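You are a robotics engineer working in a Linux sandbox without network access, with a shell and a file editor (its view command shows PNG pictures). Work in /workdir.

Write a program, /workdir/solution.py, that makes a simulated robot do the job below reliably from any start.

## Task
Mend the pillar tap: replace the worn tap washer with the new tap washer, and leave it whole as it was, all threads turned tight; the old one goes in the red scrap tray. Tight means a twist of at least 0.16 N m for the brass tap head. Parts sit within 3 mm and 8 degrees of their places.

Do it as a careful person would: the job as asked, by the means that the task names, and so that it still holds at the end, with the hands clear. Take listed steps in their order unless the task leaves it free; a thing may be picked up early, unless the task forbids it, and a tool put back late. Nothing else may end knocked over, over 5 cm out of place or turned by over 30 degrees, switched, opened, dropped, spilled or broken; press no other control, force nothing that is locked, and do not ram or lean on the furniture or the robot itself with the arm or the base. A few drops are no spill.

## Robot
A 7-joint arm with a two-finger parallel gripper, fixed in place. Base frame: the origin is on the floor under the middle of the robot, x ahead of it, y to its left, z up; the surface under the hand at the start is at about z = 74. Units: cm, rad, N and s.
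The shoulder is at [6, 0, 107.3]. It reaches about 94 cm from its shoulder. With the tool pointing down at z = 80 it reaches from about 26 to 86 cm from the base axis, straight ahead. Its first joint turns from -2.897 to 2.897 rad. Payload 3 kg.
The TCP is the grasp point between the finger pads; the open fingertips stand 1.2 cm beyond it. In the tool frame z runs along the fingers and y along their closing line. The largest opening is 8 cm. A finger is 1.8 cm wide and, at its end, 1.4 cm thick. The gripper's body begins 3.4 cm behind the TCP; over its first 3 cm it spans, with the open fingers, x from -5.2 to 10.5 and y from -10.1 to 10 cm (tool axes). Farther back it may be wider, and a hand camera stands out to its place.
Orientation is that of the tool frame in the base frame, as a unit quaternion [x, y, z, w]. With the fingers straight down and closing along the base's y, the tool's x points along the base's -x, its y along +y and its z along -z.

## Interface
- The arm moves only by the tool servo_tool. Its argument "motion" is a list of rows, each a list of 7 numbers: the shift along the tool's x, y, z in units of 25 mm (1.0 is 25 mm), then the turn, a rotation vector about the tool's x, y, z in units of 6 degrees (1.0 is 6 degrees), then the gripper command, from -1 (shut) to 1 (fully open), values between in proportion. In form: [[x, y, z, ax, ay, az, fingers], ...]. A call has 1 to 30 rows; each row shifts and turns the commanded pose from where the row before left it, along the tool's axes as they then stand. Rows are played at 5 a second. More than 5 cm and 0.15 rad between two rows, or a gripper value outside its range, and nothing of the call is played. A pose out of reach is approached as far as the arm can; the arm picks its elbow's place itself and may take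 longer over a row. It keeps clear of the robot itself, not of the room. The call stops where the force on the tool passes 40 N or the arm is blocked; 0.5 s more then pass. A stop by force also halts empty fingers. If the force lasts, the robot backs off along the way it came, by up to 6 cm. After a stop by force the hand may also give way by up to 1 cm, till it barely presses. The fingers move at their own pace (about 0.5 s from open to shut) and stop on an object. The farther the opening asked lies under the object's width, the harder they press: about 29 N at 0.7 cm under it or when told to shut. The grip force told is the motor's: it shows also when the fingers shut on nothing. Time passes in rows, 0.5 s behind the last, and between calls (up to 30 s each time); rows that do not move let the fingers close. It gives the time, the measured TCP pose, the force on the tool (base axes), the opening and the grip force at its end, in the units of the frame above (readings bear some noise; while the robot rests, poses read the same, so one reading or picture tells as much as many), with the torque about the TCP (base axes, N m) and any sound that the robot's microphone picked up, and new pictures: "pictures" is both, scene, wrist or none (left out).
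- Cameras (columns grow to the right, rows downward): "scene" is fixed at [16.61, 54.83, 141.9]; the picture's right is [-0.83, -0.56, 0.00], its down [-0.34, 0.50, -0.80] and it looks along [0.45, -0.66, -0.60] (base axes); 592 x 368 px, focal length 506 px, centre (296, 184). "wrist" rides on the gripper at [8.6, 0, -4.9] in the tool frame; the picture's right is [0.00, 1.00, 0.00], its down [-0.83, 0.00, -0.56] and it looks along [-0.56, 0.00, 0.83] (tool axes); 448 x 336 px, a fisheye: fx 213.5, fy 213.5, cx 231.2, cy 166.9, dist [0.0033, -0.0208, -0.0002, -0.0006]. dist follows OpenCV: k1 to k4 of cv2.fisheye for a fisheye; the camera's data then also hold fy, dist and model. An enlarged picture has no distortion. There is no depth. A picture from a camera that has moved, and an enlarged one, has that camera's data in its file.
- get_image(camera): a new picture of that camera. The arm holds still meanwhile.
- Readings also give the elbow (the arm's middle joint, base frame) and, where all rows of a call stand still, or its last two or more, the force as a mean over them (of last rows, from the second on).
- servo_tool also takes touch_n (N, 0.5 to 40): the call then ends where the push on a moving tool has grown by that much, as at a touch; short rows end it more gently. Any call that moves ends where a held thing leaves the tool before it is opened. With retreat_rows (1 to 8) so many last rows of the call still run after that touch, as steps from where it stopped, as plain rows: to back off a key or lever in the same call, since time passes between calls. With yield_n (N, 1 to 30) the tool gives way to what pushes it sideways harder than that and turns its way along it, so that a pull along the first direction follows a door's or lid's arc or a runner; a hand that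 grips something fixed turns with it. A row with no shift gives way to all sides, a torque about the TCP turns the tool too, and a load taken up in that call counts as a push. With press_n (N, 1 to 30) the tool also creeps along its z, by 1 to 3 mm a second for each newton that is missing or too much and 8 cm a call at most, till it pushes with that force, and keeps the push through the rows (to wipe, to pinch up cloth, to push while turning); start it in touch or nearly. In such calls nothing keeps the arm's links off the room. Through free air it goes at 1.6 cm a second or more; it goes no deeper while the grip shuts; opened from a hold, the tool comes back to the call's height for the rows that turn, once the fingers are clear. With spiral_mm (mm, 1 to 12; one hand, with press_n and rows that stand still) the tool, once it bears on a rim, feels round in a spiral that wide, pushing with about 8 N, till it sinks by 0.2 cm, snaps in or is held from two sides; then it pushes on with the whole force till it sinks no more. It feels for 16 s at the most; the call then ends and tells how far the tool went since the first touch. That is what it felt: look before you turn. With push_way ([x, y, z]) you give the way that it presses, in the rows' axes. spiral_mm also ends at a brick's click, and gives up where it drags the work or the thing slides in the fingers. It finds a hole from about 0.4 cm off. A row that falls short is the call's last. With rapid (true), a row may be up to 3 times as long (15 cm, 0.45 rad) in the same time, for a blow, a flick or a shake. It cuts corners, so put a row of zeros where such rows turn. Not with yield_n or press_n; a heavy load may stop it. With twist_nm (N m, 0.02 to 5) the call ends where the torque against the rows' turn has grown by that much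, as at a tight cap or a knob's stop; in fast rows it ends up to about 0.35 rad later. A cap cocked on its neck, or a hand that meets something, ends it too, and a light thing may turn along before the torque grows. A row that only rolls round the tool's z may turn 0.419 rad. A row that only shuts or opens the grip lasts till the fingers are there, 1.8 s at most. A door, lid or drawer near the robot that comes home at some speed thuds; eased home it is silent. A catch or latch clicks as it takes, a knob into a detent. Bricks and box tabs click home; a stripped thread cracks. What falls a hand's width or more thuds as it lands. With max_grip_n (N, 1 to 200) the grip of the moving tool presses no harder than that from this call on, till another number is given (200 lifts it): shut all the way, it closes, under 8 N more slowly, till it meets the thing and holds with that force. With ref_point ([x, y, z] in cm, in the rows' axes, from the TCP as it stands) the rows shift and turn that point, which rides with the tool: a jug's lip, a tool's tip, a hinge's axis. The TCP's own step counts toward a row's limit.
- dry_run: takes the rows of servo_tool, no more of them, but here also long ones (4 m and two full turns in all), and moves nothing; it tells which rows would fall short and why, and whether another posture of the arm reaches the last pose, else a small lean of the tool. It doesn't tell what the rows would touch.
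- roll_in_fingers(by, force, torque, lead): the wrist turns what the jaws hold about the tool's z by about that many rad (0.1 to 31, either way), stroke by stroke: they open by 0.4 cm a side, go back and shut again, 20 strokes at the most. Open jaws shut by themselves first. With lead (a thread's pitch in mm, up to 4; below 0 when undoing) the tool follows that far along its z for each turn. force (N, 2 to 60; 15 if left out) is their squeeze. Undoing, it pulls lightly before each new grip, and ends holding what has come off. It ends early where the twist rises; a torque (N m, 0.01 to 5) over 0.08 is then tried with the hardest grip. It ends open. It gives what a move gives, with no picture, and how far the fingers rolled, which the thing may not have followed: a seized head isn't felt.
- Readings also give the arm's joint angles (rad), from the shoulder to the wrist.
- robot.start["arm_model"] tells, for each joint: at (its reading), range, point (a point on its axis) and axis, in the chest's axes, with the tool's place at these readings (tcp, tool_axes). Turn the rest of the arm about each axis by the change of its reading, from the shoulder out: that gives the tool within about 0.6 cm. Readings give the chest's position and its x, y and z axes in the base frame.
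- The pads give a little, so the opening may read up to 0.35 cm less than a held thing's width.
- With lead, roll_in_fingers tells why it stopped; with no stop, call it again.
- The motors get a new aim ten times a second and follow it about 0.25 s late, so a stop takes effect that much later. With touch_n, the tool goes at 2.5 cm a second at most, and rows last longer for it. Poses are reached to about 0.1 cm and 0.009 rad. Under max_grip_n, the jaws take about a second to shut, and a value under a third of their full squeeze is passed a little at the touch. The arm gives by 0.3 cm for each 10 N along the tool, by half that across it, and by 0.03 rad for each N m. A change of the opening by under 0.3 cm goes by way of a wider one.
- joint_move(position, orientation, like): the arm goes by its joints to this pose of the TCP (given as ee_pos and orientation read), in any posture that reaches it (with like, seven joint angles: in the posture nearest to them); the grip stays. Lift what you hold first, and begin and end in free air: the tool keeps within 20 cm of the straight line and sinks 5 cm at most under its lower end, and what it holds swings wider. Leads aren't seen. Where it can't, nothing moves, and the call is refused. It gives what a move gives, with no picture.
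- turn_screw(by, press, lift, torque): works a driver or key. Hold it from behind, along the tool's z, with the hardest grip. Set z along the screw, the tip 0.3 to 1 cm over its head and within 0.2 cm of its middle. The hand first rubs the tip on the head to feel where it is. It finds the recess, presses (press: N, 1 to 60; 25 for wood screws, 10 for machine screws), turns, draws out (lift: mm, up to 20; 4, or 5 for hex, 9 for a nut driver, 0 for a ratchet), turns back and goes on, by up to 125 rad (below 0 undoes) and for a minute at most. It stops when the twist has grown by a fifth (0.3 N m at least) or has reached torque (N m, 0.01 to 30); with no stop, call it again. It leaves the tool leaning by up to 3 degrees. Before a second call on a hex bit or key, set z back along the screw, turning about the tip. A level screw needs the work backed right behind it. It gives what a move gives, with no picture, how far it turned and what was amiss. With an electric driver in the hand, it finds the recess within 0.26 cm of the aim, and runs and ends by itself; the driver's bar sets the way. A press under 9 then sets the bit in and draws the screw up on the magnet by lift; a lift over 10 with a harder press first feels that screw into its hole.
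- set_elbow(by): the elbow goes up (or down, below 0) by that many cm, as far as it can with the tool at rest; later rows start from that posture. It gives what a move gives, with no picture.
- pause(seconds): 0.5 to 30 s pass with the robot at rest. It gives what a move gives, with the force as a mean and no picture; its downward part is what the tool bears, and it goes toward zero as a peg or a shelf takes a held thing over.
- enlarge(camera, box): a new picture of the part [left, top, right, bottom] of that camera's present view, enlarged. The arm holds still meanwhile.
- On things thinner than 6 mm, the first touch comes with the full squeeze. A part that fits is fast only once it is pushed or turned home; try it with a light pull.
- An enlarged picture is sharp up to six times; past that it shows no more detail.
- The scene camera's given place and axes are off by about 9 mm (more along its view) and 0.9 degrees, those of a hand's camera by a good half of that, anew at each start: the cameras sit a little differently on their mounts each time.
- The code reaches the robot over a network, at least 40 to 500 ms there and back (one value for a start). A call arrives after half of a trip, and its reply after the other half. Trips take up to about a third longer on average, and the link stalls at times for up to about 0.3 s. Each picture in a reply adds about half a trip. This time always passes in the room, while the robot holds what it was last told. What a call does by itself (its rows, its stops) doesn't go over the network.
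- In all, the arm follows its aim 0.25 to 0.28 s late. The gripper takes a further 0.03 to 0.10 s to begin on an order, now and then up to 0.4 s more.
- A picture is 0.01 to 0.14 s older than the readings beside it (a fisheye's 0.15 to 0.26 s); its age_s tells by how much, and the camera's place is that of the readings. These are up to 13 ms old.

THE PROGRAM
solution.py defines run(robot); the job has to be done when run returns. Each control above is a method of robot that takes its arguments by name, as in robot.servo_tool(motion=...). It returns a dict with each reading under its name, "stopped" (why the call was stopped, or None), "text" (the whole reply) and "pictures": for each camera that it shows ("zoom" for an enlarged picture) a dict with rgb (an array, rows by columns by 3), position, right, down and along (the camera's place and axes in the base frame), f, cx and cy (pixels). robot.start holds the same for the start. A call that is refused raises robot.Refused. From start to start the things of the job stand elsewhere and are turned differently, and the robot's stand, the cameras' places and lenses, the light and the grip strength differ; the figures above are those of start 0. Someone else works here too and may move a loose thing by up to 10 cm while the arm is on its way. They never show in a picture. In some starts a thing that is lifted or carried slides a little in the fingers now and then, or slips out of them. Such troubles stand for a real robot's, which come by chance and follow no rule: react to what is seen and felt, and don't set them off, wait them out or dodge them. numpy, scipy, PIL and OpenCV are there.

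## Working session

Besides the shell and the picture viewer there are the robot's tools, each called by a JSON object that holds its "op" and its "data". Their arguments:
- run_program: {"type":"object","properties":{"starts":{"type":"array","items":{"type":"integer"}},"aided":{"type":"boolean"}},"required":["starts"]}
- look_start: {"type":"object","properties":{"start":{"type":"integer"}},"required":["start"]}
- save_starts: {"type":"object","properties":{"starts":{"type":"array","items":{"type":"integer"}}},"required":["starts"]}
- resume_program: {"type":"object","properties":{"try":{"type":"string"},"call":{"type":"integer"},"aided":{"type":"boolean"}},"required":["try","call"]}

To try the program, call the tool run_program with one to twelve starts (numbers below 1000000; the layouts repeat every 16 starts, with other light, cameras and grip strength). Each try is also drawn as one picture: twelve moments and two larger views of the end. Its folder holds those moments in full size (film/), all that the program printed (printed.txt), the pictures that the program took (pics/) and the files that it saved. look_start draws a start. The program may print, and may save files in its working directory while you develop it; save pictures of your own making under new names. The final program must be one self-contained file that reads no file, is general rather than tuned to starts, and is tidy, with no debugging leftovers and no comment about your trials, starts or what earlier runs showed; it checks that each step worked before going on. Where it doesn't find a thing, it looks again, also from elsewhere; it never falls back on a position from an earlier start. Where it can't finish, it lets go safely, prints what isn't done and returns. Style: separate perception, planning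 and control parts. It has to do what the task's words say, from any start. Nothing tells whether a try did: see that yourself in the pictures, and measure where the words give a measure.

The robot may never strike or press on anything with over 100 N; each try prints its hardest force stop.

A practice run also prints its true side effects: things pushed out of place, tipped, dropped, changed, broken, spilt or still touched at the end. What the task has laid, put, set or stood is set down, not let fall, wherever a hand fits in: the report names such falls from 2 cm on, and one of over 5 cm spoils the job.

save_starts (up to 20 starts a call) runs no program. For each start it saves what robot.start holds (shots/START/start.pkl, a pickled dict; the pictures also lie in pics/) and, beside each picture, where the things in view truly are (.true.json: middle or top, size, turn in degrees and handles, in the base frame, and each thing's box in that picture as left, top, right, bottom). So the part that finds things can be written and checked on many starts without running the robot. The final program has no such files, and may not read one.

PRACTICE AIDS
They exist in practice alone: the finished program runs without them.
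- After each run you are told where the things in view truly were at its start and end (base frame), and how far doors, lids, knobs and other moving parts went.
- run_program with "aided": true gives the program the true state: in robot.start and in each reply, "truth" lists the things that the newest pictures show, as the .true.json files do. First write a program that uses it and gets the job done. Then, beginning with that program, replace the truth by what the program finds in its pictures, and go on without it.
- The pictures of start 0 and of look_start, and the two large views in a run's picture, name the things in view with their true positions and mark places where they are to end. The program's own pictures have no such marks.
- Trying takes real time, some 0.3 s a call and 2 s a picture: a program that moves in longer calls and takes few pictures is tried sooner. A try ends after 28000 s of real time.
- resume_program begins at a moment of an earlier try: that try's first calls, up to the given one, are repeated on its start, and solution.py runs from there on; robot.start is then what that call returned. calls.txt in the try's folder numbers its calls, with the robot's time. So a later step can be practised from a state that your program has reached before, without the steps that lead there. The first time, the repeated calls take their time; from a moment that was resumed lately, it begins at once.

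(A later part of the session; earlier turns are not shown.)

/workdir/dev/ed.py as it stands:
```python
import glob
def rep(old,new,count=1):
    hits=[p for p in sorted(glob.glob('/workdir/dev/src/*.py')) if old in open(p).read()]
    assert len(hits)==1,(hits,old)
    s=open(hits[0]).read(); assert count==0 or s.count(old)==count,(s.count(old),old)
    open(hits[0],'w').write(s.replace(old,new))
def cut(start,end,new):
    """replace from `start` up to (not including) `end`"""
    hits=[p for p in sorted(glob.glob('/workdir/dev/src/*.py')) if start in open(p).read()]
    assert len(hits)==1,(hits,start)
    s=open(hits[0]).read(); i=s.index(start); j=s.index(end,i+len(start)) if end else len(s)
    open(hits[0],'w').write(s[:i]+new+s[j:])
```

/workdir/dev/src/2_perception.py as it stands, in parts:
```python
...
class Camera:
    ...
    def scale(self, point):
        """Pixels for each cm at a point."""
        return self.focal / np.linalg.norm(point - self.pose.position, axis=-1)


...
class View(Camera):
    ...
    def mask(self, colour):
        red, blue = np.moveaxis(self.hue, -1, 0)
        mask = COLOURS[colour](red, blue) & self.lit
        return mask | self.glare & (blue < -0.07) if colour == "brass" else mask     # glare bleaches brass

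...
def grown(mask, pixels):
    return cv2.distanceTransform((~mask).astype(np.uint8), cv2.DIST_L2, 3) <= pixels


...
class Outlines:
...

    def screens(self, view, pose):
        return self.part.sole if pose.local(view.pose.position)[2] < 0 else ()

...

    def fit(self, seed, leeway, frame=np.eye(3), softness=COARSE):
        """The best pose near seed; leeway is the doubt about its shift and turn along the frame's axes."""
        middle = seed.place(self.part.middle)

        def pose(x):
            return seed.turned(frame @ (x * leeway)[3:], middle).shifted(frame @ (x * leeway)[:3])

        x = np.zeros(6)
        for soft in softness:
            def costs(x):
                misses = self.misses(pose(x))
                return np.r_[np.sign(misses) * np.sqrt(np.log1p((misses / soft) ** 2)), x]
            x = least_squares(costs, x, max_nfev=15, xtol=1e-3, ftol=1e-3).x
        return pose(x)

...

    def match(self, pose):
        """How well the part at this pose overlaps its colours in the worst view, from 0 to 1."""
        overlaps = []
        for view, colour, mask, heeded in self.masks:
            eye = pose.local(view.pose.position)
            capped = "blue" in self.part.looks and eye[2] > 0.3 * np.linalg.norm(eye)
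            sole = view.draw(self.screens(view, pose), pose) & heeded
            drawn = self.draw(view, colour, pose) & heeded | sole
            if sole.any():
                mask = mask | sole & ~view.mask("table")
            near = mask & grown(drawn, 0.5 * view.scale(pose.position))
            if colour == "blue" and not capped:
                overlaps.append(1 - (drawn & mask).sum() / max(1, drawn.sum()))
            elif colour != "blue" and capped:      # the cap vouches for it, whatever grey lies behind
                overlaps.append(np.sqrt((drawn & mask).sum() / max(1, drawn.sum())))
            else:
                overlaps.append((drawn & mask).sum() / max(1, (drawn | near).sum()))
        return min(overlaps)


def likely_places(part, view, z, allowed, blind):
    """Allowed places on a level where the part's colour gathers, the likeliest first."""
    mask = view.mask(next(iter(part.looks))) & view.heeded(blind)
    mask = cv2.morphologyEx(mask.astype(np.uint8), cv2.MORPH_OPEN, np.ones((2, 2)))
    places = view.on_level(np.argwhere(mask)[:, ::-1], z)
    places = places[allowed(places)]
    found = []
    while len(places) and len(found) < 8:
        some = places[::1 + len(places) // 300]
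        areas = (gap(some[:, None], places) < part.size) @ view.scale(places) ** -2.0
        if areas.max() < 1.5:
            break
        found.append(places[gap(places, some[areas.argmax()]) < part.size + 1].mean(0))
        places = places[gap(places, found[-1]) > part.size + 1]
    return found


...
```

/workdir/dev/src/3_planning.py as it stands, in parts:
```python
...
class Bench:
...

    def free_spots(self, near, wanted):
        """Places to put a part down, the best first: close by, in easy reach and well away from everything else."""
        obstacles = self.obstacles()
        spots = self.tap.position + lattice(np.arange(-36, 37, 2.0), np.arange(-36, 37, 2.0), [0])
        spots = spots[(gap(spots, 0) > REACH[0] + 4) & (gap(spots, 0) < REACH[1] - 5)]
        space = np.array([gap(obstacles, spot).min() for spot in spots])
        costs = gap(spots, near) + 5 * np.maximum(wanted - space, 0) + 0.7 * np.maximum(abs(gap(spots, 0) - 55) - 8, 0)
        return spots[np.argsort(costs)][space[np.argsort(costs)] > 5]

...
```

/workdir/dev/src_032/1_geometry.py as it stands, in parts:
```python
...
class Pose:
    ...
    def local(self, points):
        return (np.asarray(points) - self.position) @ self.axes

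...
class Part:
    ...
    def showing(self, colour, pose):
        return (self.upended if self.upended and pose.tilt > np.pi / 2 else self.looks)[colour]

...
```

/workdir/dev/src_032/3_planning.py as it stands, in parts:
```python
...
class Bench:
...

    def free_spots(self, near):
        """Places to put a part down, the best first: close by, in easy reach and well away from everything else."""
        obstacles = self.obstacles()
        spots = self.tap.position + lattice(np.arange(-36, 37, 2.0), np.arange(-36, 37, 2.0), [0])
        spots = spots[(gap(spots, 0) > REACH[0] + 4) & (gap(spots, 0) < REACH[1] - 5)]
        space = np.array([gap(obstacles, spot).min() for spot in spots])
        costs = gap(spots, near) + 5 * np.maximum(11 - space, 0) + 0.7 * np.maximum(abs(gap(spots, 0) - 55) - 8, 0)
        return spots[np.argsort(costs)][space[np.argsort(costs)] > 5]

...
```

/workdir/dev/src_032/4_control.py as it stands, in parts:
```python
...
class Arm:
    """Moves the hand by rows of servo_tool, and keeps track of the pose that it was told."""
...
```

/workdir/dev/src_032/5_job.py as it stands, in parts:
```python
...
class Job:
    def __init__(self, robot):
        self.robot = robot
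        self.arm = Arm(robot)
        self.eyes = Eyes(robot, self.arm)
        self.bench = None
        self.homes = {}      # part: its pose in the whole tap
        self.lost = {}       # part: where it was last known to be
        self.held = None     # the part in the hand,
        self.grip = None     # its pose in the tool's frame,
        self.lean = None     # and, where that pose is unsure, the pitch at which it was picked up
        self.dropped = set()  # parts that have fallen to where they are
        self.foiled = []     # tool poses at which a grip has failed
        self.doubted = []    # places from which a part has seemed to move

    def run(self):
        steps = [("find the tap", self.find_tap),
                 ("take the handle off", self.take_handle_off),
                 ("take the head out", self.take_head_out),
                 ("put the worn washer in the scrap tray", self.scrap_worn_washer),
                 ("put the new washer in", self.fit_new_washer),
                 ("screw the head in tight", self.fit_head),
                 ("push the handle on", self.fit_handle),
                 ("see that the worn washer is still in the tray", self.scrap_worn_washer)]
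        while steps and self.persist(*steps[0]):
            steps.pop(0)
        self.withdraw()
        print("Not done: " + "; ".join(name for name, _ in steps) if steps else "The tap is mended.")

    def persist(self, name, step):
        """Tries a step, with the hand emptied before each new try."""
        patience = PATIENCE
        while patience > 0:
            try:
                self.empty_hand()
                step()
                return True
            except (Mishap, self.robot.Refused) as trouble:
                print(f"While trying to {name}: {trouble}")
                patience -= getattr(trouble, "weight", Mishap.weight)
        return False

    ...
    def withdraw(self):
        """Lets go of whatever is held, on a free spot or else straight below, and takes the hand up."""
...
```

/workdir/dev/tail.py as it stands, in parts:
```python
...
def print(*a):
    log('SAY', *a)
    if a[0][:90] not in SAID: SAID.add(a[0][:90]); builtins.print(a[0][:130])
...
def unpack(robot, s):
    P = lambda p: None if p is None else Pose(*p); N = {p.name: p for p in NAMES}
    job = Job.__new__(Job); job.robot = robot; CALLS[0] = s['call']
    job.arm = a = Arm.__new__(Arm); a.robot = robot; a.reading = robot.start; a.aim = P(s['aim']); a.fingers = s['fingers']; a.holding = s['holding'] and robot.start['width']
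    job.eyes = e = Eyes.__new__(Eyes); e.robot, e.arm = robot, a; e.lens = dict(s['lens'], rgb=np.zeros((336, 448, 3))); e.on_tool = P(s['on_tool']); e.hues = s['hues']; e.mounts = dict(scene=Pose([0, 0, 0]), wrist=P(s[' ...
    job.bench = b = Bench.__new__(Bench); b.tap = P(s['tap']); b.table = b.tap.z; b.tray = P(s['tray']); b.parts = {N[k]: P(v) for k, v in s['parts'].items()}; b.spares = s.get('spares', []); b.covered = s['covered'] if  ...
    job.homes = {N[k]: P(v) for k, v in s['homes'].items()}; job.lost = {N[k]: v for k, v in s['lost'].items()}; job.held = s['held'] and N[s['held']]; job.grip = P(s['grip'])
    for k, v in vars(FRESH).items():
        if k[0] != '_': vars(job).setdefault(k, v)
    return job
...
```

```bash
cd /workdir && python - <<'E'
import sys; sys.path.insert(0,'dev')
from ed import *
rep('''    def free_spots(self, near, wanted):''','''    def free_spots(self, near):''')
rep('5 * np.maximum(wanted - space, 0)','5 * np.maximum(11 - space, 0)')
cut('''    def match(self, pose):''','''def likely_places(''','''    def match(self, pose):
        """How well the part at this pose overlaps its colours in the worst view, from 0 to 1."""
        return min(self.overlap(pose, *seen) for seen in self.masks)

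    def overlap(self, pose, view, colour, mask, heeded):
        drawn = self.draw(view, colour, pose) & heeded
        common = (drawn & mask).sum()
        eye = pose.local(view.pose.position)
        cap_shows = "blue" in self.part.looks and eye[2] > 0.3 * np.linalg.norm(eye)
        if colour == "blue" and not cap_shows:
            return 1 - common / max(1, drawn.sum())
        if colour != "blue" and cap_shows:      # the cap vouches for it, whatever grey lies behind
            return np.sqrt(common / max(1, drawn.sum()))
        either = (drawn | mask & grown(drawn, 0.5 * view.scale(pose.position))).sum()
        sole = view.draw(self.soles(view, pose), pose) & heeded
        if sole.any():                          # it counts half, as any colour but the table's will do
            common, either = common + (sole & ~view.mask("table")).sum() / 2, either + sole.sum() / 2
        return common / max(1, either)


''')
cut('''    def screens(self, view, pose):''','''    def fit(self, seed''','''    def soles(self, view, pose):
        """The pieces that hide the part's colour from this view."""
        return self.part.sole if pose.local(view.pose.position)[2] < 0 else ()

    def draw(self, view, colour, pose):
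        return view.draw(self.part.showing(colour, pose), pose) & ~view.draw(self.soles(view, pose), pose)

    def misses(self, pose):
        """How far each edge point lies outside the part's outline, in cm."""
        misses = [np.zeros(0)]
        for view, colour, edge in self.edges:
            outside = view.outside(self.part.showing(colour, pose), pose, edge)
            hidden = -view.outside(self.soles(view, pose), pose, edge)
            misses.append(np.maximum(outside, hidden) / view.scale(pose.position))
        return np.concatenate(misses)

''')
rep('''        while steps and self.persist(*steps[0]):
            steps.pop(0)
        self.withdraw()
        print("Not done: " + "; ".join(name for name, _ in steps) if steps else "The tap is mended.")
''','''        try:
            while steps and self.persist(*steps[0]):
                steps.pop(0)
        finally:
            self.withdraw()
            print("Not done: " + "; ".join(name for name, _ in steps) if steps else "The tap is mended.")
''')
rep('except (Mishap, self.robot.Refused) as trouble:','except self.troubles as trouble:',2)
rep('''        self.robot = robot
        self.arm = Arm(robot)
''','''        self.troubles = (Mishap, robot.Refused, ValueError, cv2.error)    # the last two: a picture that makes no sense
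        self.arm = Arm(robot)
''')
E
sed -i 's/job = Job.__new__(Job); job.robot = robot;/job = Job.__new__(Job); job.troubles = (Mishap, robot.Refused);/' dev/tail.py
cat dev/src/[1-5]_*.py | awk 'length>118{print NR": "length": "$0}'; grep -n "self.robot" dev/src/5_job.py; python -m pyflakes --version; python -m flake8 --version
```

```text
210: 121:                 grip_height=3.15, grip_width=2.98, squeeze=60, rods=(Rod(np.outer([3.75, 4.05, 4.35, 4.65], UP), 2.15),),
257: 119:     boxes = np.array([[[-0.9, inner, -1.2], [0.9, outer + 1.4, 1.2]], [[-1.1, inner, -3.4], [1.1, outer + 2.6, -1.2]]])
567: 121:                 scores += cv2.filter2D(seen, -1, pattern / max(1, np.abs(pattern).sum()), borderType=cv2.BORDER_CONSTANT)
759: 120:     return [tool_pose(standing(cap, way + yaw * DEG).place([ahead, left, up]), way + yaw * DEG, pitch * DEG, roll * DEG)
847: 124:         return (along > BOARD_ALONG[0] - margin) & (along < BOARD_ALONG[1] + margin) & (abs(across) < BOARD_ACROSS + margin)
951: 119:         pairs = [pair for pair in itertools.combinations(options, 2) if 80 * DEG < pair[1][1] - pair[0][1] < 160 * DEG]
1178: 119:         self.troubles = (Mishap, robot.Refused, ValueError, cv2.error)    # the last two: a picture that makes no sense
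1507: 124:             if np.abs(pose.position - arm.aim.position).max() > 0.01 or not np.allclose(pose.axes, arm.aim.axes, atol=1e-3):
1615: 123:             tool = next(filter(arm.comes_down_to, self.bench.set_downs(part, self.grip, arm.width, spot, self.lean)), None)
python3.13: No module named pyflakes
python3.13: No module named flake8
```

```bash
cd /workdir && cat build.sh && cat dev/src/1_geometry.py dev/src/2_perception.py
```

```text
#!/bin/bash
# build.sh            final file;   build.sh dev [EXTRA.py|-] [RUN CALL]   with logging, an experiment and a saved state
cd /workdir; cat dev/src/[1-5]_*.py > solution.py
if [ "$1" = dev ]; then
  cat dev/tail.py >> solution.py
  [ -n "$2" ] && [ "$2" != - ] && cat $2 >> solution.py
  [ -n "$3" ] && python - "$3" "$4" >> solution.py <<'P'
import sys,pickle,base64
s=[p for p in pickle.load(open(f'runs/{sys.argv[1]}/points.pkl','rb')) if p['call']==int(sys.argv[2])][-1]
print('STATE =',repr(base64.b64encode(pickle.dumps(s)).decode()))
P
fi
python -c "import solution" ; rm -f log.txt; rm -rf __pycache__
"""Mends the pillar tap.

Handle off, head out, worn washer into the scrap tray, new washer in, head screwed
tight, handle on. The file has five parts: geometry, perception, planning, control
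and the job. Units are cm, rad, N and N m; places are in the base frame.
"""
import itertools
from dataclasses import dataclass

import cv2
import numpy as np
from scipy.optimize import least_squares
from scipy.spatial.transform import Rotation

# ======================================================================== geometry

DEG = np.pi / 180
UP = np.array([0.0, 0.0, 1.0])
FINGERS_DOWN = np.diag([-1.0, 1.0, -1.0])
WRIST_RANGE = (-105 * DEG, 195 * DEG)   # the tool's yaw, from the line of the arm


def rotation(vector):
    return Rotation.from_rotvec(vector).as_matrix()


def heading(angle):
    return np.array([np.cos(angle), np.sin(angle), 0.0])


def bearing(vector):
    return np.arctan2(vector[1], vector[0])


def wrapped(angle, period=2 * np.pi):
    return (angle + period / 2) % period - period / 2


def at_height(point, z):
    return np.array([point[0], point[1], z])


def gap(a, b):
    """Level distance between points."""
    return np.linalg.norm((np.asarray(a) - b)[..., :2], axis=-1)


def ring(radius, z=0.0, corners=24):
    angles = np.arange(corners) * 2 * np.pi / corners
    return np.c_[radius * np.cos(angles), radius * np.sin(angles), np.full(corners, z)]


def lathe(*profile, corners=24):
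    """The corners of a convex solid turned round z, from (radius, height) pairs."""
    return np.vstack([ring(radius, z, corners) for radius, z in profile])


def lattice(*ranges):
    return np.stack(np.meshgrid(*ranges, indexing="ij"), -1).reshape(-1, len(ranges))


def best_first(options):
    """The options of some (score, option) pairs."""
    return [option for _, option in sorted(options, key=lambda pair: -pair[0])]


class Pose:
    """A frame: its position, and its axes as columns."""

    def __init__(self, position, axes=np.eye(3)):
        self.position = np.array(position, float)
        self.axes = np.array(axes, float)

    def __matmul__(self, other):
        return Pose(self.place(other.position), self.axes @ other.axes)

    def place(self, points):
        return np.asarray(points) @ self.axes.T + self.position

    def local(self, points):
        return (np.asarray(points) - self.position) @ self.axes

    def inverse(self):
        return Pose(-self.position @ self.axes, self.axes.T)

    def shifted(self, by):
        return Pose(self.position + by, self.axes)

    def lifted_to(self, z):
        return Pose(at_height(self.position, z), self.axes)

    def turned(self, vector, about=None):
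        about = self.position if about is None else about
        turn = rotation(vector)
        return Pose(about + turn @ (self.position - about), turn @ self.axes)

    @property
    def z(self):
        return self.position[2]

    @property
    def yaw(self):
        return bearing(self.axes[:, 0])

    @property
    def tilt(self):
        return np.arccos(np.clip(self.axes[2, 2], -1, 1))


def standing(position, yaw=0.0):
    return Pose(position, rotation(yaw * UP))


def tool_pose(position, yaw, pitch=0.0, roll=0.0):
    """Fingers down, the camera looking along yaw; a positive pitch raises the camera."""
    return Pose(position, Rotation.from_euler("ZYX", [yaw, pitch, roll]).as_matrix() @ FINGERS_DOWN)


def tool_angles(pose):
    """Yaw, pitch and roll of a tool pose, the yaw counted the way the wrist turns."""
    yaw, pitch, roll = Rotation.from_matrix(pose.axes @ FINGERS_DOWN).as_euler("ZYX")
    middle = bearing(pose.position) + np.mean(WRIST_RANGE)
    return np.array([middle + wrapped(yaw - middle), pitch, roll])


def between(start, goal, pace, turn):
    """Tool poses from start (left out) to goal, at most pace and turn apart."""
    first, last = tool_angles(start), tool_angles(goal)
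    shift = goal.position - start.position
    count = int(max(1, np.ceil(np.linalg.norm(shift) / pace), np.ceil(np.linalg.norm(last - first) / turn)))
    return [tool_pose(start.position + share * shift, *(first + share * (last - first)))
            for share in np.arange(1, count + 1) / count]


def alike(one, other):
    """Whether two poses are nearly the same."""
    probes = 3 * np.eye(3)
    return np.abs(one.place(probes) - other.place(probes)).max() < 0.25


def solid(box):
    """The corners of a box that is given by its low and its high corner."""
    return lattice(*np.transpose(box))


@dataclass(frozen=True, eq=False)
class Rod:
    """A round piece of a part that the pads can pinch from any side."""
    points: np.ndarray   # places for the pads on its axis
    width: float


@dataclass(frozen=True, eq=False)
class Part:
    """A part of the tap. Its frame is at its foot, with z up its axis and y across its proper grip."""
    name: str
    pieces: tuple        # convex pieces, by their corners
    looks: dict          # colour: the pieces that show in it
    height: float
    seat: float          # height of its foot over the table, in the whole tap
    grip_height: float
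    grip_width: float
    squeeze: float
    rods: tuple
    symmetry: float      # the turn after which it is the same again
    fallen: tuple        # the tilts at which it can lie, the usual one first
    steady: float        # let go at less than this tilt, it comes to stand upright
    balance: float       # height of its centre of mass
    sole: tuple = ()     # pieces of another colour, which hide the rest from below
    upended: dict = None  # its looks when upside down, if they differ

    @property
    def points(self):
        return np.vstack(self.pieces)

    @property
    def skin(self):
        """Its corners, and points between them."""
        return np.vstack([piece + share * (np.roll(piece, len(piece) // 2, axis=0) - piece)
                          for piece in self.pieces for share in (0, 0.15, 0.3, 0.5)])

    @property
    def middle(self):
        return 0.5 * self.height * UP

    @property
    def size(self):
        return np.linalg.norm(self.points - self.middle, axis=1).max()

    def showing(self, colour, pose):
        return (self.upended if self.upended and pose.tilt > np.pi / 2 else self.looks)[colour]

    def heights(self, pose):
        return pose.place(self.points)[:, 2]


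def washer(name, colour):
    rubber = lathe((1.11, 0), (1.11, 0.3))
    metal = (lathe((1.155, 0.3), (1.155, 0.6)), lathe((0.41, 0.6), (0.41, 3.28), (0.29, 3.4)))
    return Part(name, (rubber, *metal), {colour: metal}, height=3.4, seat=7.2,
                grip_height=3.3, grip_width=0.8, squeeze=20, rods=(Rod(np.outer([2.0, 2.4, 2.8], UP), 0.8),),
                symmetry=15 * DEG, fallen=(105 * DEG,), steady=32 * DEG, balance=1.0, sole=(rubber,))


def tap_head():
    pieces = (lathe((1.2, 0), (1.2, 0.7)), lathe((1.89, 0.7), (1.89, 1.1)),
              lathe((1.74, 1.1), (1.74, 2.72), corners=6), lathe((1.09, 2.72), (1.09, 4.03), (0.81, 4.35)),
              lathe((0.42, 4.35), (0.42, 6.08), (0.3, 6.2)))
    return Part("tap head", pieces, {"brass": pieces}, height=6.2, seat=8.0,
                grip_height=3.15, grip_width=2.98, squeeze=60, rods=(Rod(np.outer([3.75, 4.05, 4.35, 4.65], UP), 2.15),),
                symmetry=60 * DEG, fallen=(103 * DEG, 45 * DEG), steady=20 * DEG, balance=2.2)


def cross_handle():
    def cross(hub, radius, level, reach):
        arm = lathe((radius - 0.11, -reach), (radius, 0.12 - reach), (radius, reach - 0.12), (radius - 0.11, reach),
                    corners=12)[:, [2, 0, 1]]
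        return (lathe(*hub), *(standing(level * UP, yaw * DEG).place(arm) for yaw in (45, 135)))

    # Whichever half of the chrome faces down mirrors the table, so less of it shows than there is.
    crown, cap = [(0.97, 1.69), (0.76, 1.9)], (lathe((CAP_RADIUS, 1.85), (CAP_RADIUS, 1.92)),)
    looks = {"chrome": cross([(0.97, 0.9), *crown], 0.35, 1.33, 2.72), "blue": cap}
    upended = {"chrome": cross([(0.85, 0), (0.97, 0.15), (0.97, 0.6)], 0.35, 0.87, 2.72), "blue": cap}
    arms = tuple(Rod(np.outer([2.1, 2.45, 2.8], heading(yaw * DEG)) + ARM_LEVEL * UP, 0.9)
                 for yaw in (45, 135, 225, 315))
    return Part("handle", cross([(0.97, 0), *crown], 0.45, ARM_LEVEL, 2.8), looks, height=1.9, seat=13.2,
                grip_height=1.6, grip_width=2.98, squeeze=22, rods=arms,
                symmetry=90 * DEG, fallen=(180 * DEG,), steady=80 * DEG, balance=1.0, upended=upended)


CAP_RADIUS, ARM_LEVEL = 0.68, 1.1
WORN = washer("worn washer", "verdigris")
NEW = washer("new washer", "brass")
HEAD = tap_head()
HANDLE = cross_handle()

TABLE_GUESS = 74.0                       # only until the tap has been measured
CAP_TOP = HANDLE.seat + HANDLE.height    # heights over the table
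RIM_TOP = 8.9
BOARD_TOP = 1.8
TRAY_FLOOR = 0.4
BOARD_ALONG, BOARD_ACROSS = (-5.5, 9.5), 4.5   # the tap's board, from its axis, along the spout
TAP_BODY = (lathe((2.4, BOARD_TOP), (2.4, 2.3), (1.5, 3.0)), lathe((1.5, 3.0), (2.1, 4.5), (2.1, RIM_TOP)),
            lattice([2.0, 5.0, 9.3], [-0.9, 0.9], [6.0, 9.7]))
TRAY_SIZE = np.array([10.0, 8.0, 1.8])
THREAD_PITCH = 0.18

# The hand's body, rear block, camera and wrist, as boxes in the tool's frame.
HAND = np.array([[[-3.2, -10.2, -11.0], [3.2, 10.2, -3.4]], [[-5.2, -3.0, -11.0], [-3.2, 3.0, -4.4]],
                 [[3.2, -2.3, -11.0], [8.6, 2.3, -4.3]], [[8.6, -2.3, -11.0], [10.7, 2.3, -5.8]],
                 [[-5.5, -5.5, -16.0], [5.5, 5.5, -11.0]], [[-8.0, -8.0, -28.0], [8.0, 8.0, -16.0]]])


def finger_boxes(widest, narrowest=None):
    """The fingers at one opening, or the room that they sweep between two."""
    inner, outer = (widest if narrowest is None else narrowest) / 2, widest / 2
    boxes = np.array([[[-0.9, inner, -1.2], [0.9, outer + 1.4, 1.2]], [[-1.1, inner, -3.4], [1.1, outer + 2.6, -1.2]]])
    return np.vstack([boxes, np.sort(boxes * [1, -1, 1], axis=1)])


# ====================================================================== perception

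# Colours are told by log(red / green) and log(blue / green), taken from those of the
# table, which removes the brightness and the camera's colour cast.
COLOURS = {
    "table": lambda r, b: np.hypot(r, b) < 0.045,
    "brass": lambda r, b: (b < -0.2) & (r > 0.05) & (r < -1.1 * b),
    "verdigris": lambda r, b: (r < -0.1) & (b < 0.04) | (r < 0.1) & (abs(b + 0.12) < 0.06),
    "wood": lambda r, b: (r > 0.2) & (r < 0.46) & (b > -0.17) & (b < 0.05),
    "red": lambda r, b: (r > 0.48) & (b > -0.2),
    "blue": lambda r, b: (b - r > 0.33) & (b > 0.2),
    "chrome": lambda r, b: (r + b > 0.09) & (r < 0.2) & (b > 0),
}


def hues(rgb):
    logs = np.log(cv2.GaussianBlur(np.asarray(rgb, np.float32), (0, 0), 0.8) + 3)
    return logs[..., [0, 2]] - logs[..., [1]]


def table_hue(rgb):
    """The greenest of the hues that cover much of a picture."""
    hue = hues(rgb)[np.asarray(rgb)[..., 1] > 35]
    counts, edges, _ = np.histogram2d(*hue.T, bins=50, range=[[-0.6, 0.4]] * 2)
    counts = cv2.boxFilter(counts, -1, (3, 3), normalize=False)
    peaks = (counts == cv2.dilate(counts, np.ones((5, 5)))) & (counts >= min(counts.max(), 0.04 * len(hue)))
    peak = min((edges[index] + 0.01 for index in np.argwhere(peaks)), key=sum)
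    return np.median(hue[np.linalg.norm(hue - peak, axis=1) < 0.04], axis=0)


class Camera:
    """A lens at a pose; the frame's axes are the picture's right, its down and the view."""

    def __init__(self, picture, pose):
        self.pose = pose
        self.focal = picture["f"]
        self.centre = np.array([picture["cx"], picture["cy"]])
        self.fisheye = picture.get("dist")

    def bent(self, angle):
        return angle * (1 + sum(k * angle ** (2 * i + 2) for i, k in enumerate(self.fisheye)))

    def project(self, points):
        local = self.pose.local(points)
        if self.fisheye is None:
            return self.centre + self.focal * local[..., :2] / np.maximum(local[..., 2:], 1e-3)
        off = np.maximum(np.linalg.norm(local[..., :2], axis=-1, keepdims=True), 1e-9)
        angle = np.minimum(np.arctan2(off, local[..., 2:]), 1.5)
        return self.centre + self.focal * self.bent(angle) * local[..., :2] / off

    def rays(self, pixels):
        flat = (np.asarray(pixels, float) - self.centre) / self.focal
        off = np.maximum(np.linalg.norm(flat, axis=-1, keepdims=True), 1e-9)
        if self.fisheye is None:
            angle = np.arctan(off)
        else:
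            angles = np.linspace(0, 1.5, 300)
            angle = np.interp(off, self.bent(angles), angles)
        return np.concatenate([flat / off * np.sin(angle), np.cos(angle)], -1) @ self.pose.axes.T

    def on_level(self, pixels, z):
        rays = self.rays(pixels)
        return self.pose.position + rays * (z - self.pose.z) / np.minimum(rays[..., 2:], -0.02)

    def scale(self, point):
        """Pixels for each cm at a point."""
        return self.focal / np.linalg.norm(point - self.pose.position, axis=-1)


def told_pose(picture):
    return Pose(picture["position"], np.array([picture["right"], picture["down"], picture["along"]]).T)


class View(Camera):
    """A picture with its camera."""

    def __init__(self, picture, table, mount):
        self.told = told_pose(picture)
        super().__init__(picture, self.told @ mount)
        self.hue = hues(picture["rgb"]) - table
        self.lit = np.asarray(picture["rgb"]).max(axis=2) > 22
        self.shade = np.log(cv2.GaussianBlur(np.asarray(picture["rgb"], np.float32).mean(2), (0, 0), 1.0) + 20)
        self.glare = np.asarray(picture["rgb"])[..., :2].min(axis=2) > 205
        self.hand = np.zeros_like(self.lit)

    def mark_hand(self, tool, opening):
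        palm = [lattice([-3.2, 3.2], [side, side + 2], [-3.4, -6.0]) for side in range(-10, 10, 2)]
        self.hand = self.draw([*palm, *map(solid, finger_boxes(opening))], tool)

    def heeded(self, blind):
        """The pixels that show neither the hand nor these pieces."""
        return ~grown(self.hand | self.draw(blind, Pose([0, 0, 0])), 2)

    def remount(self, mount):
        self.pose = self.told @ mount

    def mask(self, colour):
        red, blue = np.moveaxis(self.hue, -1, 0)
        mask = COLOURS[colour](red, blue) & self.lit
        return mask | self.glare & (blue < -0.07) if colour == "brass" else mask     # glare bleaches brass

    def marked(self, mask, points, outside=False):
< truncated lines 377-435 >
... 20 < gap(foot, 0) < 100:
                guesses.append((score, foot + CAP_TOP * UP))
    return best_first(guesses)


def find_cap(views):
    """The blue cap, where two views agree on it and show the brass head under it."""
    found = []
    for pair in itertools.combinations(views, 2):
        for blobs in itertools.product(*(view.blobs("blue", 8) for view in pair)):
            cap, miss = crossing(pair, [pixel for pixel, _ in blobs])
            head = cap + ring(1.2, HEAD.seat + 1.5 - CAP_TOP)
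            if miss < 1.5 and all(0.4 < area / view.scale(cap) ** 2 < 2.4 and view.shows("brass", head).mean() > 0.25
                                  for view, (_, area) in zip(pair, blobs)):
                found.append(cap)
    if not found:
        return None
    return max(found, key=lambda cap: sum(np.linalg.norm(cap - other) < 2 for other in found))


def cap_pixel(view, cap):
    """Where a close view shows the middle of the cap, or None if it doesn't show all of it."""
    contours, _ = cv2.findContours(view.mask("blue").astype(np.uint8), cv2.RETR_EXTERNAL, cv2.CHAIN_APPROX_NONE)
    for contour in sorted(contours, key=len, reverse=True):
        if len(contour) < 40:
            break
        rim = view.on_level(contour[:, 0], cap[2])[:, :2]
        middle = np.linalg.lstsq(np.c_[2 * rim, np.ones(len(rim))], (rim ** 2).sum(1), rcond=None)[0][:2]
        radii = np.linalg.norm(rim - middle, axis=1)
        if abs(radii.mean() - CAP_RADIUS) < 0.15 and radii.std() < 0.035:
            return view.project(at_height(middle, cap[2]))
    return None


def calibrate(sightings, cap):
    """The hand camera's mount, the cap's place and the misfit in cm, from (view, cap pixel) pairs."""
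    def mount(x):
        return Pose(x[:3], rotation(x[3:6]))

    def misses(x):
        seen = [(view.told @ mount(x)).local(x[6:]) for view, _ in sightings]
        return np.concatenate([point[:2] - point[2] * (pixel - view.centre) / view.focal
                               for point, (view, pixel) in zip(seen, sightings)])

    best = least_squares(lambda x: np.r_[misses(x) / 0.02, x[:3] / 0.6, x[3:6] / 0.01],
                         np.r_[np.zeros(6), cap], x_scale=[1, 1, 1, 0.05, 0.05, 0.05, 1, 1, 1]).x
    return mount(best), best[6:], np.abs(misses(best)).max()


def find_spout(views, foot):
    """The way that the spout points, which is the way that the board reaches from the tap."""
    board = lattice(np.arange(BOARD_ALONG[0] + 0.3, BOARD_ALONG[1], 0.6),
                    np.arange(0.3 - BOARD_ACROSS, BOARD_ACROSS, 0.6), [BOARD_TOP])
    angles = np.arange(0, 360, 2) * DEG
    points = np.vstack([standing(foot, angle).place(board) for angle in angles])
    votes = sum(view.shows("wood", points).astype(int) - view.shows("table", points) for view in views)
    return angles[votes.reshape(len(angles), -1).sum(1).argmax()]


def find_tray(view, table):
    """The scrap tray's pose on the table, or None if the view doesn't show all of it."""
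    contours, _ = cv2.findContours(view.mask("red").astype(np.uint8), cv2.RETR_EXTERNAL, cv2.CHAIN_APPROX_NONE)
    for contour in sorted(contours, key=len, reverse=True)[:4]:
        rim = view.on_level(contour[:, 0], table + 0.8 * TRAY_SIZE[2])[:, :2]
        middle, sides, angle = cv2.minAreaRect(rim.astype(np.float32))
        if np.abs(sorted(sides, reverse=True) - TRAY_SIZE[:2]).max() < 1.3:
            return standing(at_height(middle, table), (angle + 90 * (sides[0] < sides[1])) * DEG)
    return None


def bare_table(views, points):
    """For each point on the table, whether any view shows it bare."""
    return np.any([view.shows("table", points) for view in views], axis=0)


# ---- the parts

FAIR_MATCH, GOOD_MATCH = 0.68, 0.8
FREE = np.array([0.6, 0.6, 0.6, 0.2, 0.2, 0.3])
COARSE, FINE = (0.4, 0.1, 0.03), (0.08, 0.03)    # the misses, in cm, past which an edge point counts less


class Outlines:
    """What some views show of a part near a place, to which its pose is fitted."""

    def __init__(self, part, views, near, reach, colours=None, blind=()):
        self.part = part
        self.masks, self.edges = [], []
        for view in views:
            heeded = view.heeded(blind)
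            sight = np.zeros(view.lit.shape, np.uint8)
            cv2.circle(sight, view.project(near).round().astype(int).tolist(), int(reach * view.scale(near)), 1, -1)
            inner = (sight > 0) & ~grown(~heeded, 2)
            inner[:2] = inner[-2:] = inner[:, :2] = inner[:, -2:] = False
            for colour in colours or part.looks:
                mask = cv2.morphologyEx(view.mask(colour).astype(np.uint8), cv2.MORPH_CLOSE, np.ones((5, 5)))
                mask = cv2.morphologyEx(mask, cv2.MORPH_OPEN, np.ones((3, 3)))
                contours, _ = cv2.findContours(mask, cv2.RETR_LIST, cv2.CHAIN_APPROX_NONE)
                edge = np.vstack([np.zeros((0, 2), int)] + [c[:, 0] for c in contours if len(c) > 30])
                edge = edge[inner[edge[:, 1], edge[:, 0]]]
                self.masks.append((view, colour, (mask > 0) & heeded, heeded))
                if len(edge):
                    self.edges.append((view, colour, edge[::1 + len(edge) // 200].astype(float)))

    def soles(self, view, pose):
        """The pieces that hide the part's colour from this view."""
        return self.part.sole if pose.local(view.pose.position)[2] < 0 else ()

    def draw(self, view, colour, pose):
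        return view.draw(self.part.showing(colour, pose), pose) & ~view.draw(self.soles(view, pose), pose)

    def misses(self, pose):
        """How far each edge point lies outside the part's outline, in cm."""
        misses = [np.zeros(0)]
        for view, colour, edge in self.edges:
            outside = view.outside(self.part.showing(colour, pose), pose, edge)
            hidden = -view.outside(self.soles(view, pose), pose, edge)
            misses.append(np.maximum(outside, hidden) / view.scale(pose.position))
        return np.concatenate(misses)

    def fit(self, seed, leeway, frame=np.eye(3), softness=COARSE):
        """The best pose near seed; leeway is the doubt about its shift and turn along the frame's axes."""
        middle = seed.place(self.part.middle)

        def pose(x):
            return seed.turned(frame @ (x * leeway)[3:], middle).shifted(frame @ (x * leeway)[:3])

        x = np.zeros(6)
        for soft in softness:
            def costs(x):
                misses = self.misses(pose(x))
                return np.r_[np.sign(misses) * np.sqrt(np.log1p((misses / soft) ** 2)), x]
            x = least_squares(costs, x, max_nfev=15, xtol=1e-3, ftol=1e-3).x
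        return pose(x)

    def scan(self, seed):
        """Slides the part level from a seed to where it covers its colours best; the score and that pose."""
        steps = np.arange(-55, 56) * 0.125
        shifts = lattice(steps, steps, [0]).reshape(len(steps), len(steps), 3)
        scores = np.where(gap(shifts, 0) < 3.0, 0.0, -np.inf)
        for view, colour, mask, heeded in self.masks:
            if colour != "blue":
                pixels = view.project(seed.place(self.part.middle) + shifts).astype(np.float32)
                seen, drawn = (cv2.remap(image.astype(np.float32), pixels, None, cv2.INTER_NEAREST)
                               for image in ((mask - 0.5) * heeded, self.draw(view, colour, seed)))
                pattern = 2 * drawn - grown(drawn > 0, 3)
                scores += cv2.filter2D(seen, -1, pattern / max(1, np.abs(pattern).sum()), borderType=cv2.BORDER_CONSTANT)
        return scores.max(), seed.shifted(shifts.reshape(-1, 3)[scores.argmax()])

    def match(self, pose):
        """How well the part at this pose overlaps its colours in the worst view, from 0 to 1."""
        return min(self.overlap(pose, *seen) for seen in self.masks)

    def overlap(self, pose, view, colour, mask, heeded):
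        drawn = self.draw(view, colour, pose) & heeded
        common = (drawn & mask).sum()
        eye = pose.local(view.pose.position)
        cap_shows = "blue" in self.part.looks and eye[2] > 0.3 * np.linalg.norm(eye)
        if colour == "blue" and not cap_shows:
            return 1 - common / max(1, drawn.sum())
        if colour != "blue" and cap_shows:      # the cap vouches for it, whatever grey lies behind
            return np.sqrt(common / max(1, drawn.sum()))
        either = (drawn | mask & grown(drawn, 0.5 * view.scale(pose.position))).sum()
        sole = view.draw(self.soles(view, pose), pose) & heeded
        if sole.any():                          # it counts half, as any colour but the table's will do
            common, either = common + (sole & ~view.mask("table")).sum() / 2, either + sole.sum() / 2
        return common / max(1, either)


def likely_places(part, view, z, allowed, blind):
    """Allowed places on a level where the part's colour gathers, the likeliest first."""
    mask = view.mask(next(iter(part.looks))) & view.heeded(blind)
    mask = cv2.morphologyEx(mask.astype(np.uint8), cv2.MORPH_OPEN, np.ones((2, 2)))
    places = view.on_level(np.argwhere(mask)[:, ::-1], z)
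    places = places[allowed(places)]
    found = []
    while len(places) and len(found) < 8:
        some = places[::1 + len(places) // 300]
        areas = (gap(some[:, None], places) < part.size) @ view.scale(places) ** -2.0
        if areas.max() < 1.5:
            break
        found.append(places[gap(places, some[areas.argmax()]) < part.size + 1].mean(0))
        places = places[gap(places, found[-1]) > part.size + 1]
    return found


def small_things(view, z, blind):
    """Places on a level at which something no larger than a part stands out from the table."""
    mask = ~view.mask("table") & view.lit & view.heeded(blind)
    mask = cv2.morphologyEx(mask.astype(np.uint8), cv2.MORPH_OPEN, np.ones((3, 3)))
    _, _, stats, middles = cv2.connectedComponentsWithStats(mask)
    places = view.on_level(middles[1:], z)
    scales = view.scale(places)
    return places[(stats[1:, 4] > 1.8 * scales ** 2) & (stats[1:, 2:4].max(1) < 8.5 * scales)]


def resting_poses(part, place):
    """The part over a place, upright and fallen, in all its turns."""
    for tilt in (0, *part.fallen):
        for yaw in np.arange(0, (part.symmetry if abs(np.sin(tilt)) < 0.1 else 2 * np.pi) - 0.01, 15 * DEG):
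            axes = rotation(yaw * UP) @ rotation([0, tilt, 0])
            pose = Pose(place - axes @ part.middle, axes)
            yield pose.shifted((place[2] - part.heights(pose).min()) * UP)


def best_fit(outlines, seed):
    """The match and the pose of the better of a fine and a coarse fit."""
    stem_up = outlines.part.sole and seed.tilt < 15 * DEG       # a stem's tip tells little of a tilt
    leeway = FREE * [1, 1, 1, 0.03, 0.03, 1] if stem_up else FREE
    poses = [outlines.fit(seed, leeway, softness=softness) for softness in (FINE, COARSE)]
    return max(((outlines.match(pose), pose) for pose in poses), key=lambda pair: pair[0])


def track_pose(part, views, expected, blind):
    """The part's pose near the one that is expected, or None."""
    match, pose = best_fit(Outlines(part, views, expected.place(part.middle), part.size + 0.7, blind=blind), expected)
    return pose if match > GOOD_MATCH else None


def search_pose(part, views, places, blind):
    """The pose of a part that rests near one of these places in any way, or None."""
    outlines = Outlines(part, views, places[0] + UP, part.size + 4, blind=blind)
    seeds = best_first([outlines.scan(seed) for place in places for seed in resting_poses(part, place)])
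    upright = [seed for seed in seeds[4:] if seed.tilt < DEG]     # in the tap, these are half hidden and score low
    fits = [best_fit(Outlines(part, views, seed.place(part.middle), part.size + 0.7, blind=blind), seed)
            for seed in seeds[:4] + upright[:2]]
    rests = np.array([0, *part.fallen])
    fits = [(match, pose) for match, pose in fits
            if match > (FAIR_MATCH if abs(pose.tilt - rests).min() < 25 * DEG else GOOD_MATCH)]
    return best_first(fits)[0] if fits else None


def handle_under(views, cap):
    """The pose of the upright handle under a cap, turned so that its arms lie along the chrome's streaks."""
    foot = cap - HANDLE.height * UP
    along, across = np.linspace(1.3, 2.5, 13), np.linspace(-0.7, 0.7, 29)
    patch = lattice(along, across, [ARM_LEVEL])
    yaws = np.arange(0, 90) * DEG
    points = np.array([[standing(foot, yaw + arm * DEG).place(patch) for arm in (45, 135, 225, 315)] for yaw in yaws])
    streaks = np.zeros(len(yaws))
    for view in views:
        pixels = view.project(points).reshape(-1, len(patch), 2).astype(np.float32)
        shades = cv2.remap(view.shade, pixels, None, cv2.INTER_LINEAR, borderMode=cv2.BORDER_REPLICATE)
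        steps = np.diff(shades.reshape(len(yaws), 4, len(along), len(across))).clip(-0.1, 0.1)
        streaks += np.abs(steps.mean(2)).sum((1, 2))
    return standing(foot, yaws[streaks.argmax()])


def upright_handle(views, place):
    """The pose of the handle where close views agree on its cap, level over a place; or None."""
    pixels = [cap_pixel(view, place + HANDLE.height * UP) for view in views]
    if any(pixel is None for pixel in pixels):
        return None
    cap, miss = crossing(views, pixels)
    return handle_under(views, cap) if miss < 0.1 and abs(cap[2] - HANDLE.height - place[2]) < 2.2 else None


def measure_pose(part, views, places, expected, blind):
    """The pose of a part near these places, by the quickest means that tells it; or None."""
    return (part is HANDLE and upright_handle(views, places[0])
            or expected and track_pose(part, views, expected, blind)
            or search_pose(part, views, places, blind))


def estimate_grip(part, view, tool, grip):
    """The pose of a held part in the tool's frame. It can only slide and swing between the pads."""
    expected = tool @ grip
    colour = list(part.looks)[-1]
    outlines = Outlines(part, [view], expected.place(part.middle), part.size + 2, [colour])
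    sliding, swinging = np.array([[0.002, 0.002, 0.5, 1e-4, 1e-4, 1e-4], [0.05, 0.01, 0.5, 1e-3, 0.2, 1e-3]])
    seeds = [expected.shifted(-drop * UP) for drop in np.arange(-1.2, 2.6, 0.6)]
    slid = max((outlines.fit(seed, sliding, softness=FINE) for seed in seeds), key=outlines.match)
    if outlines.match(slid) < 0.85 and colour != "blue":      # the cap is too small to show a swing
        seeds = [slid.turned(swing * tool.axes[:, 1], tool.position) for swing in np.arange(-90, 91, 15) * DEG]
        swung = max((outlines.fit(seed, swinging, tool.axes) for seed in seeds), key=outlines.match)
        swing = Rotation.from_matrix(swung.axes @ slid.axes.T).magnitude()
        if swing > 5 * DEG and outlines.match(swung) > max(GOOD_MATCH, outlines.match(slid) + 0.08):
            return tool.inverse() @ swung
    return tool.inverse() @ slid if outlines.match(slid) > max(FAIR_MATCH, outlines.match(expected) + 0.05) else grip
```

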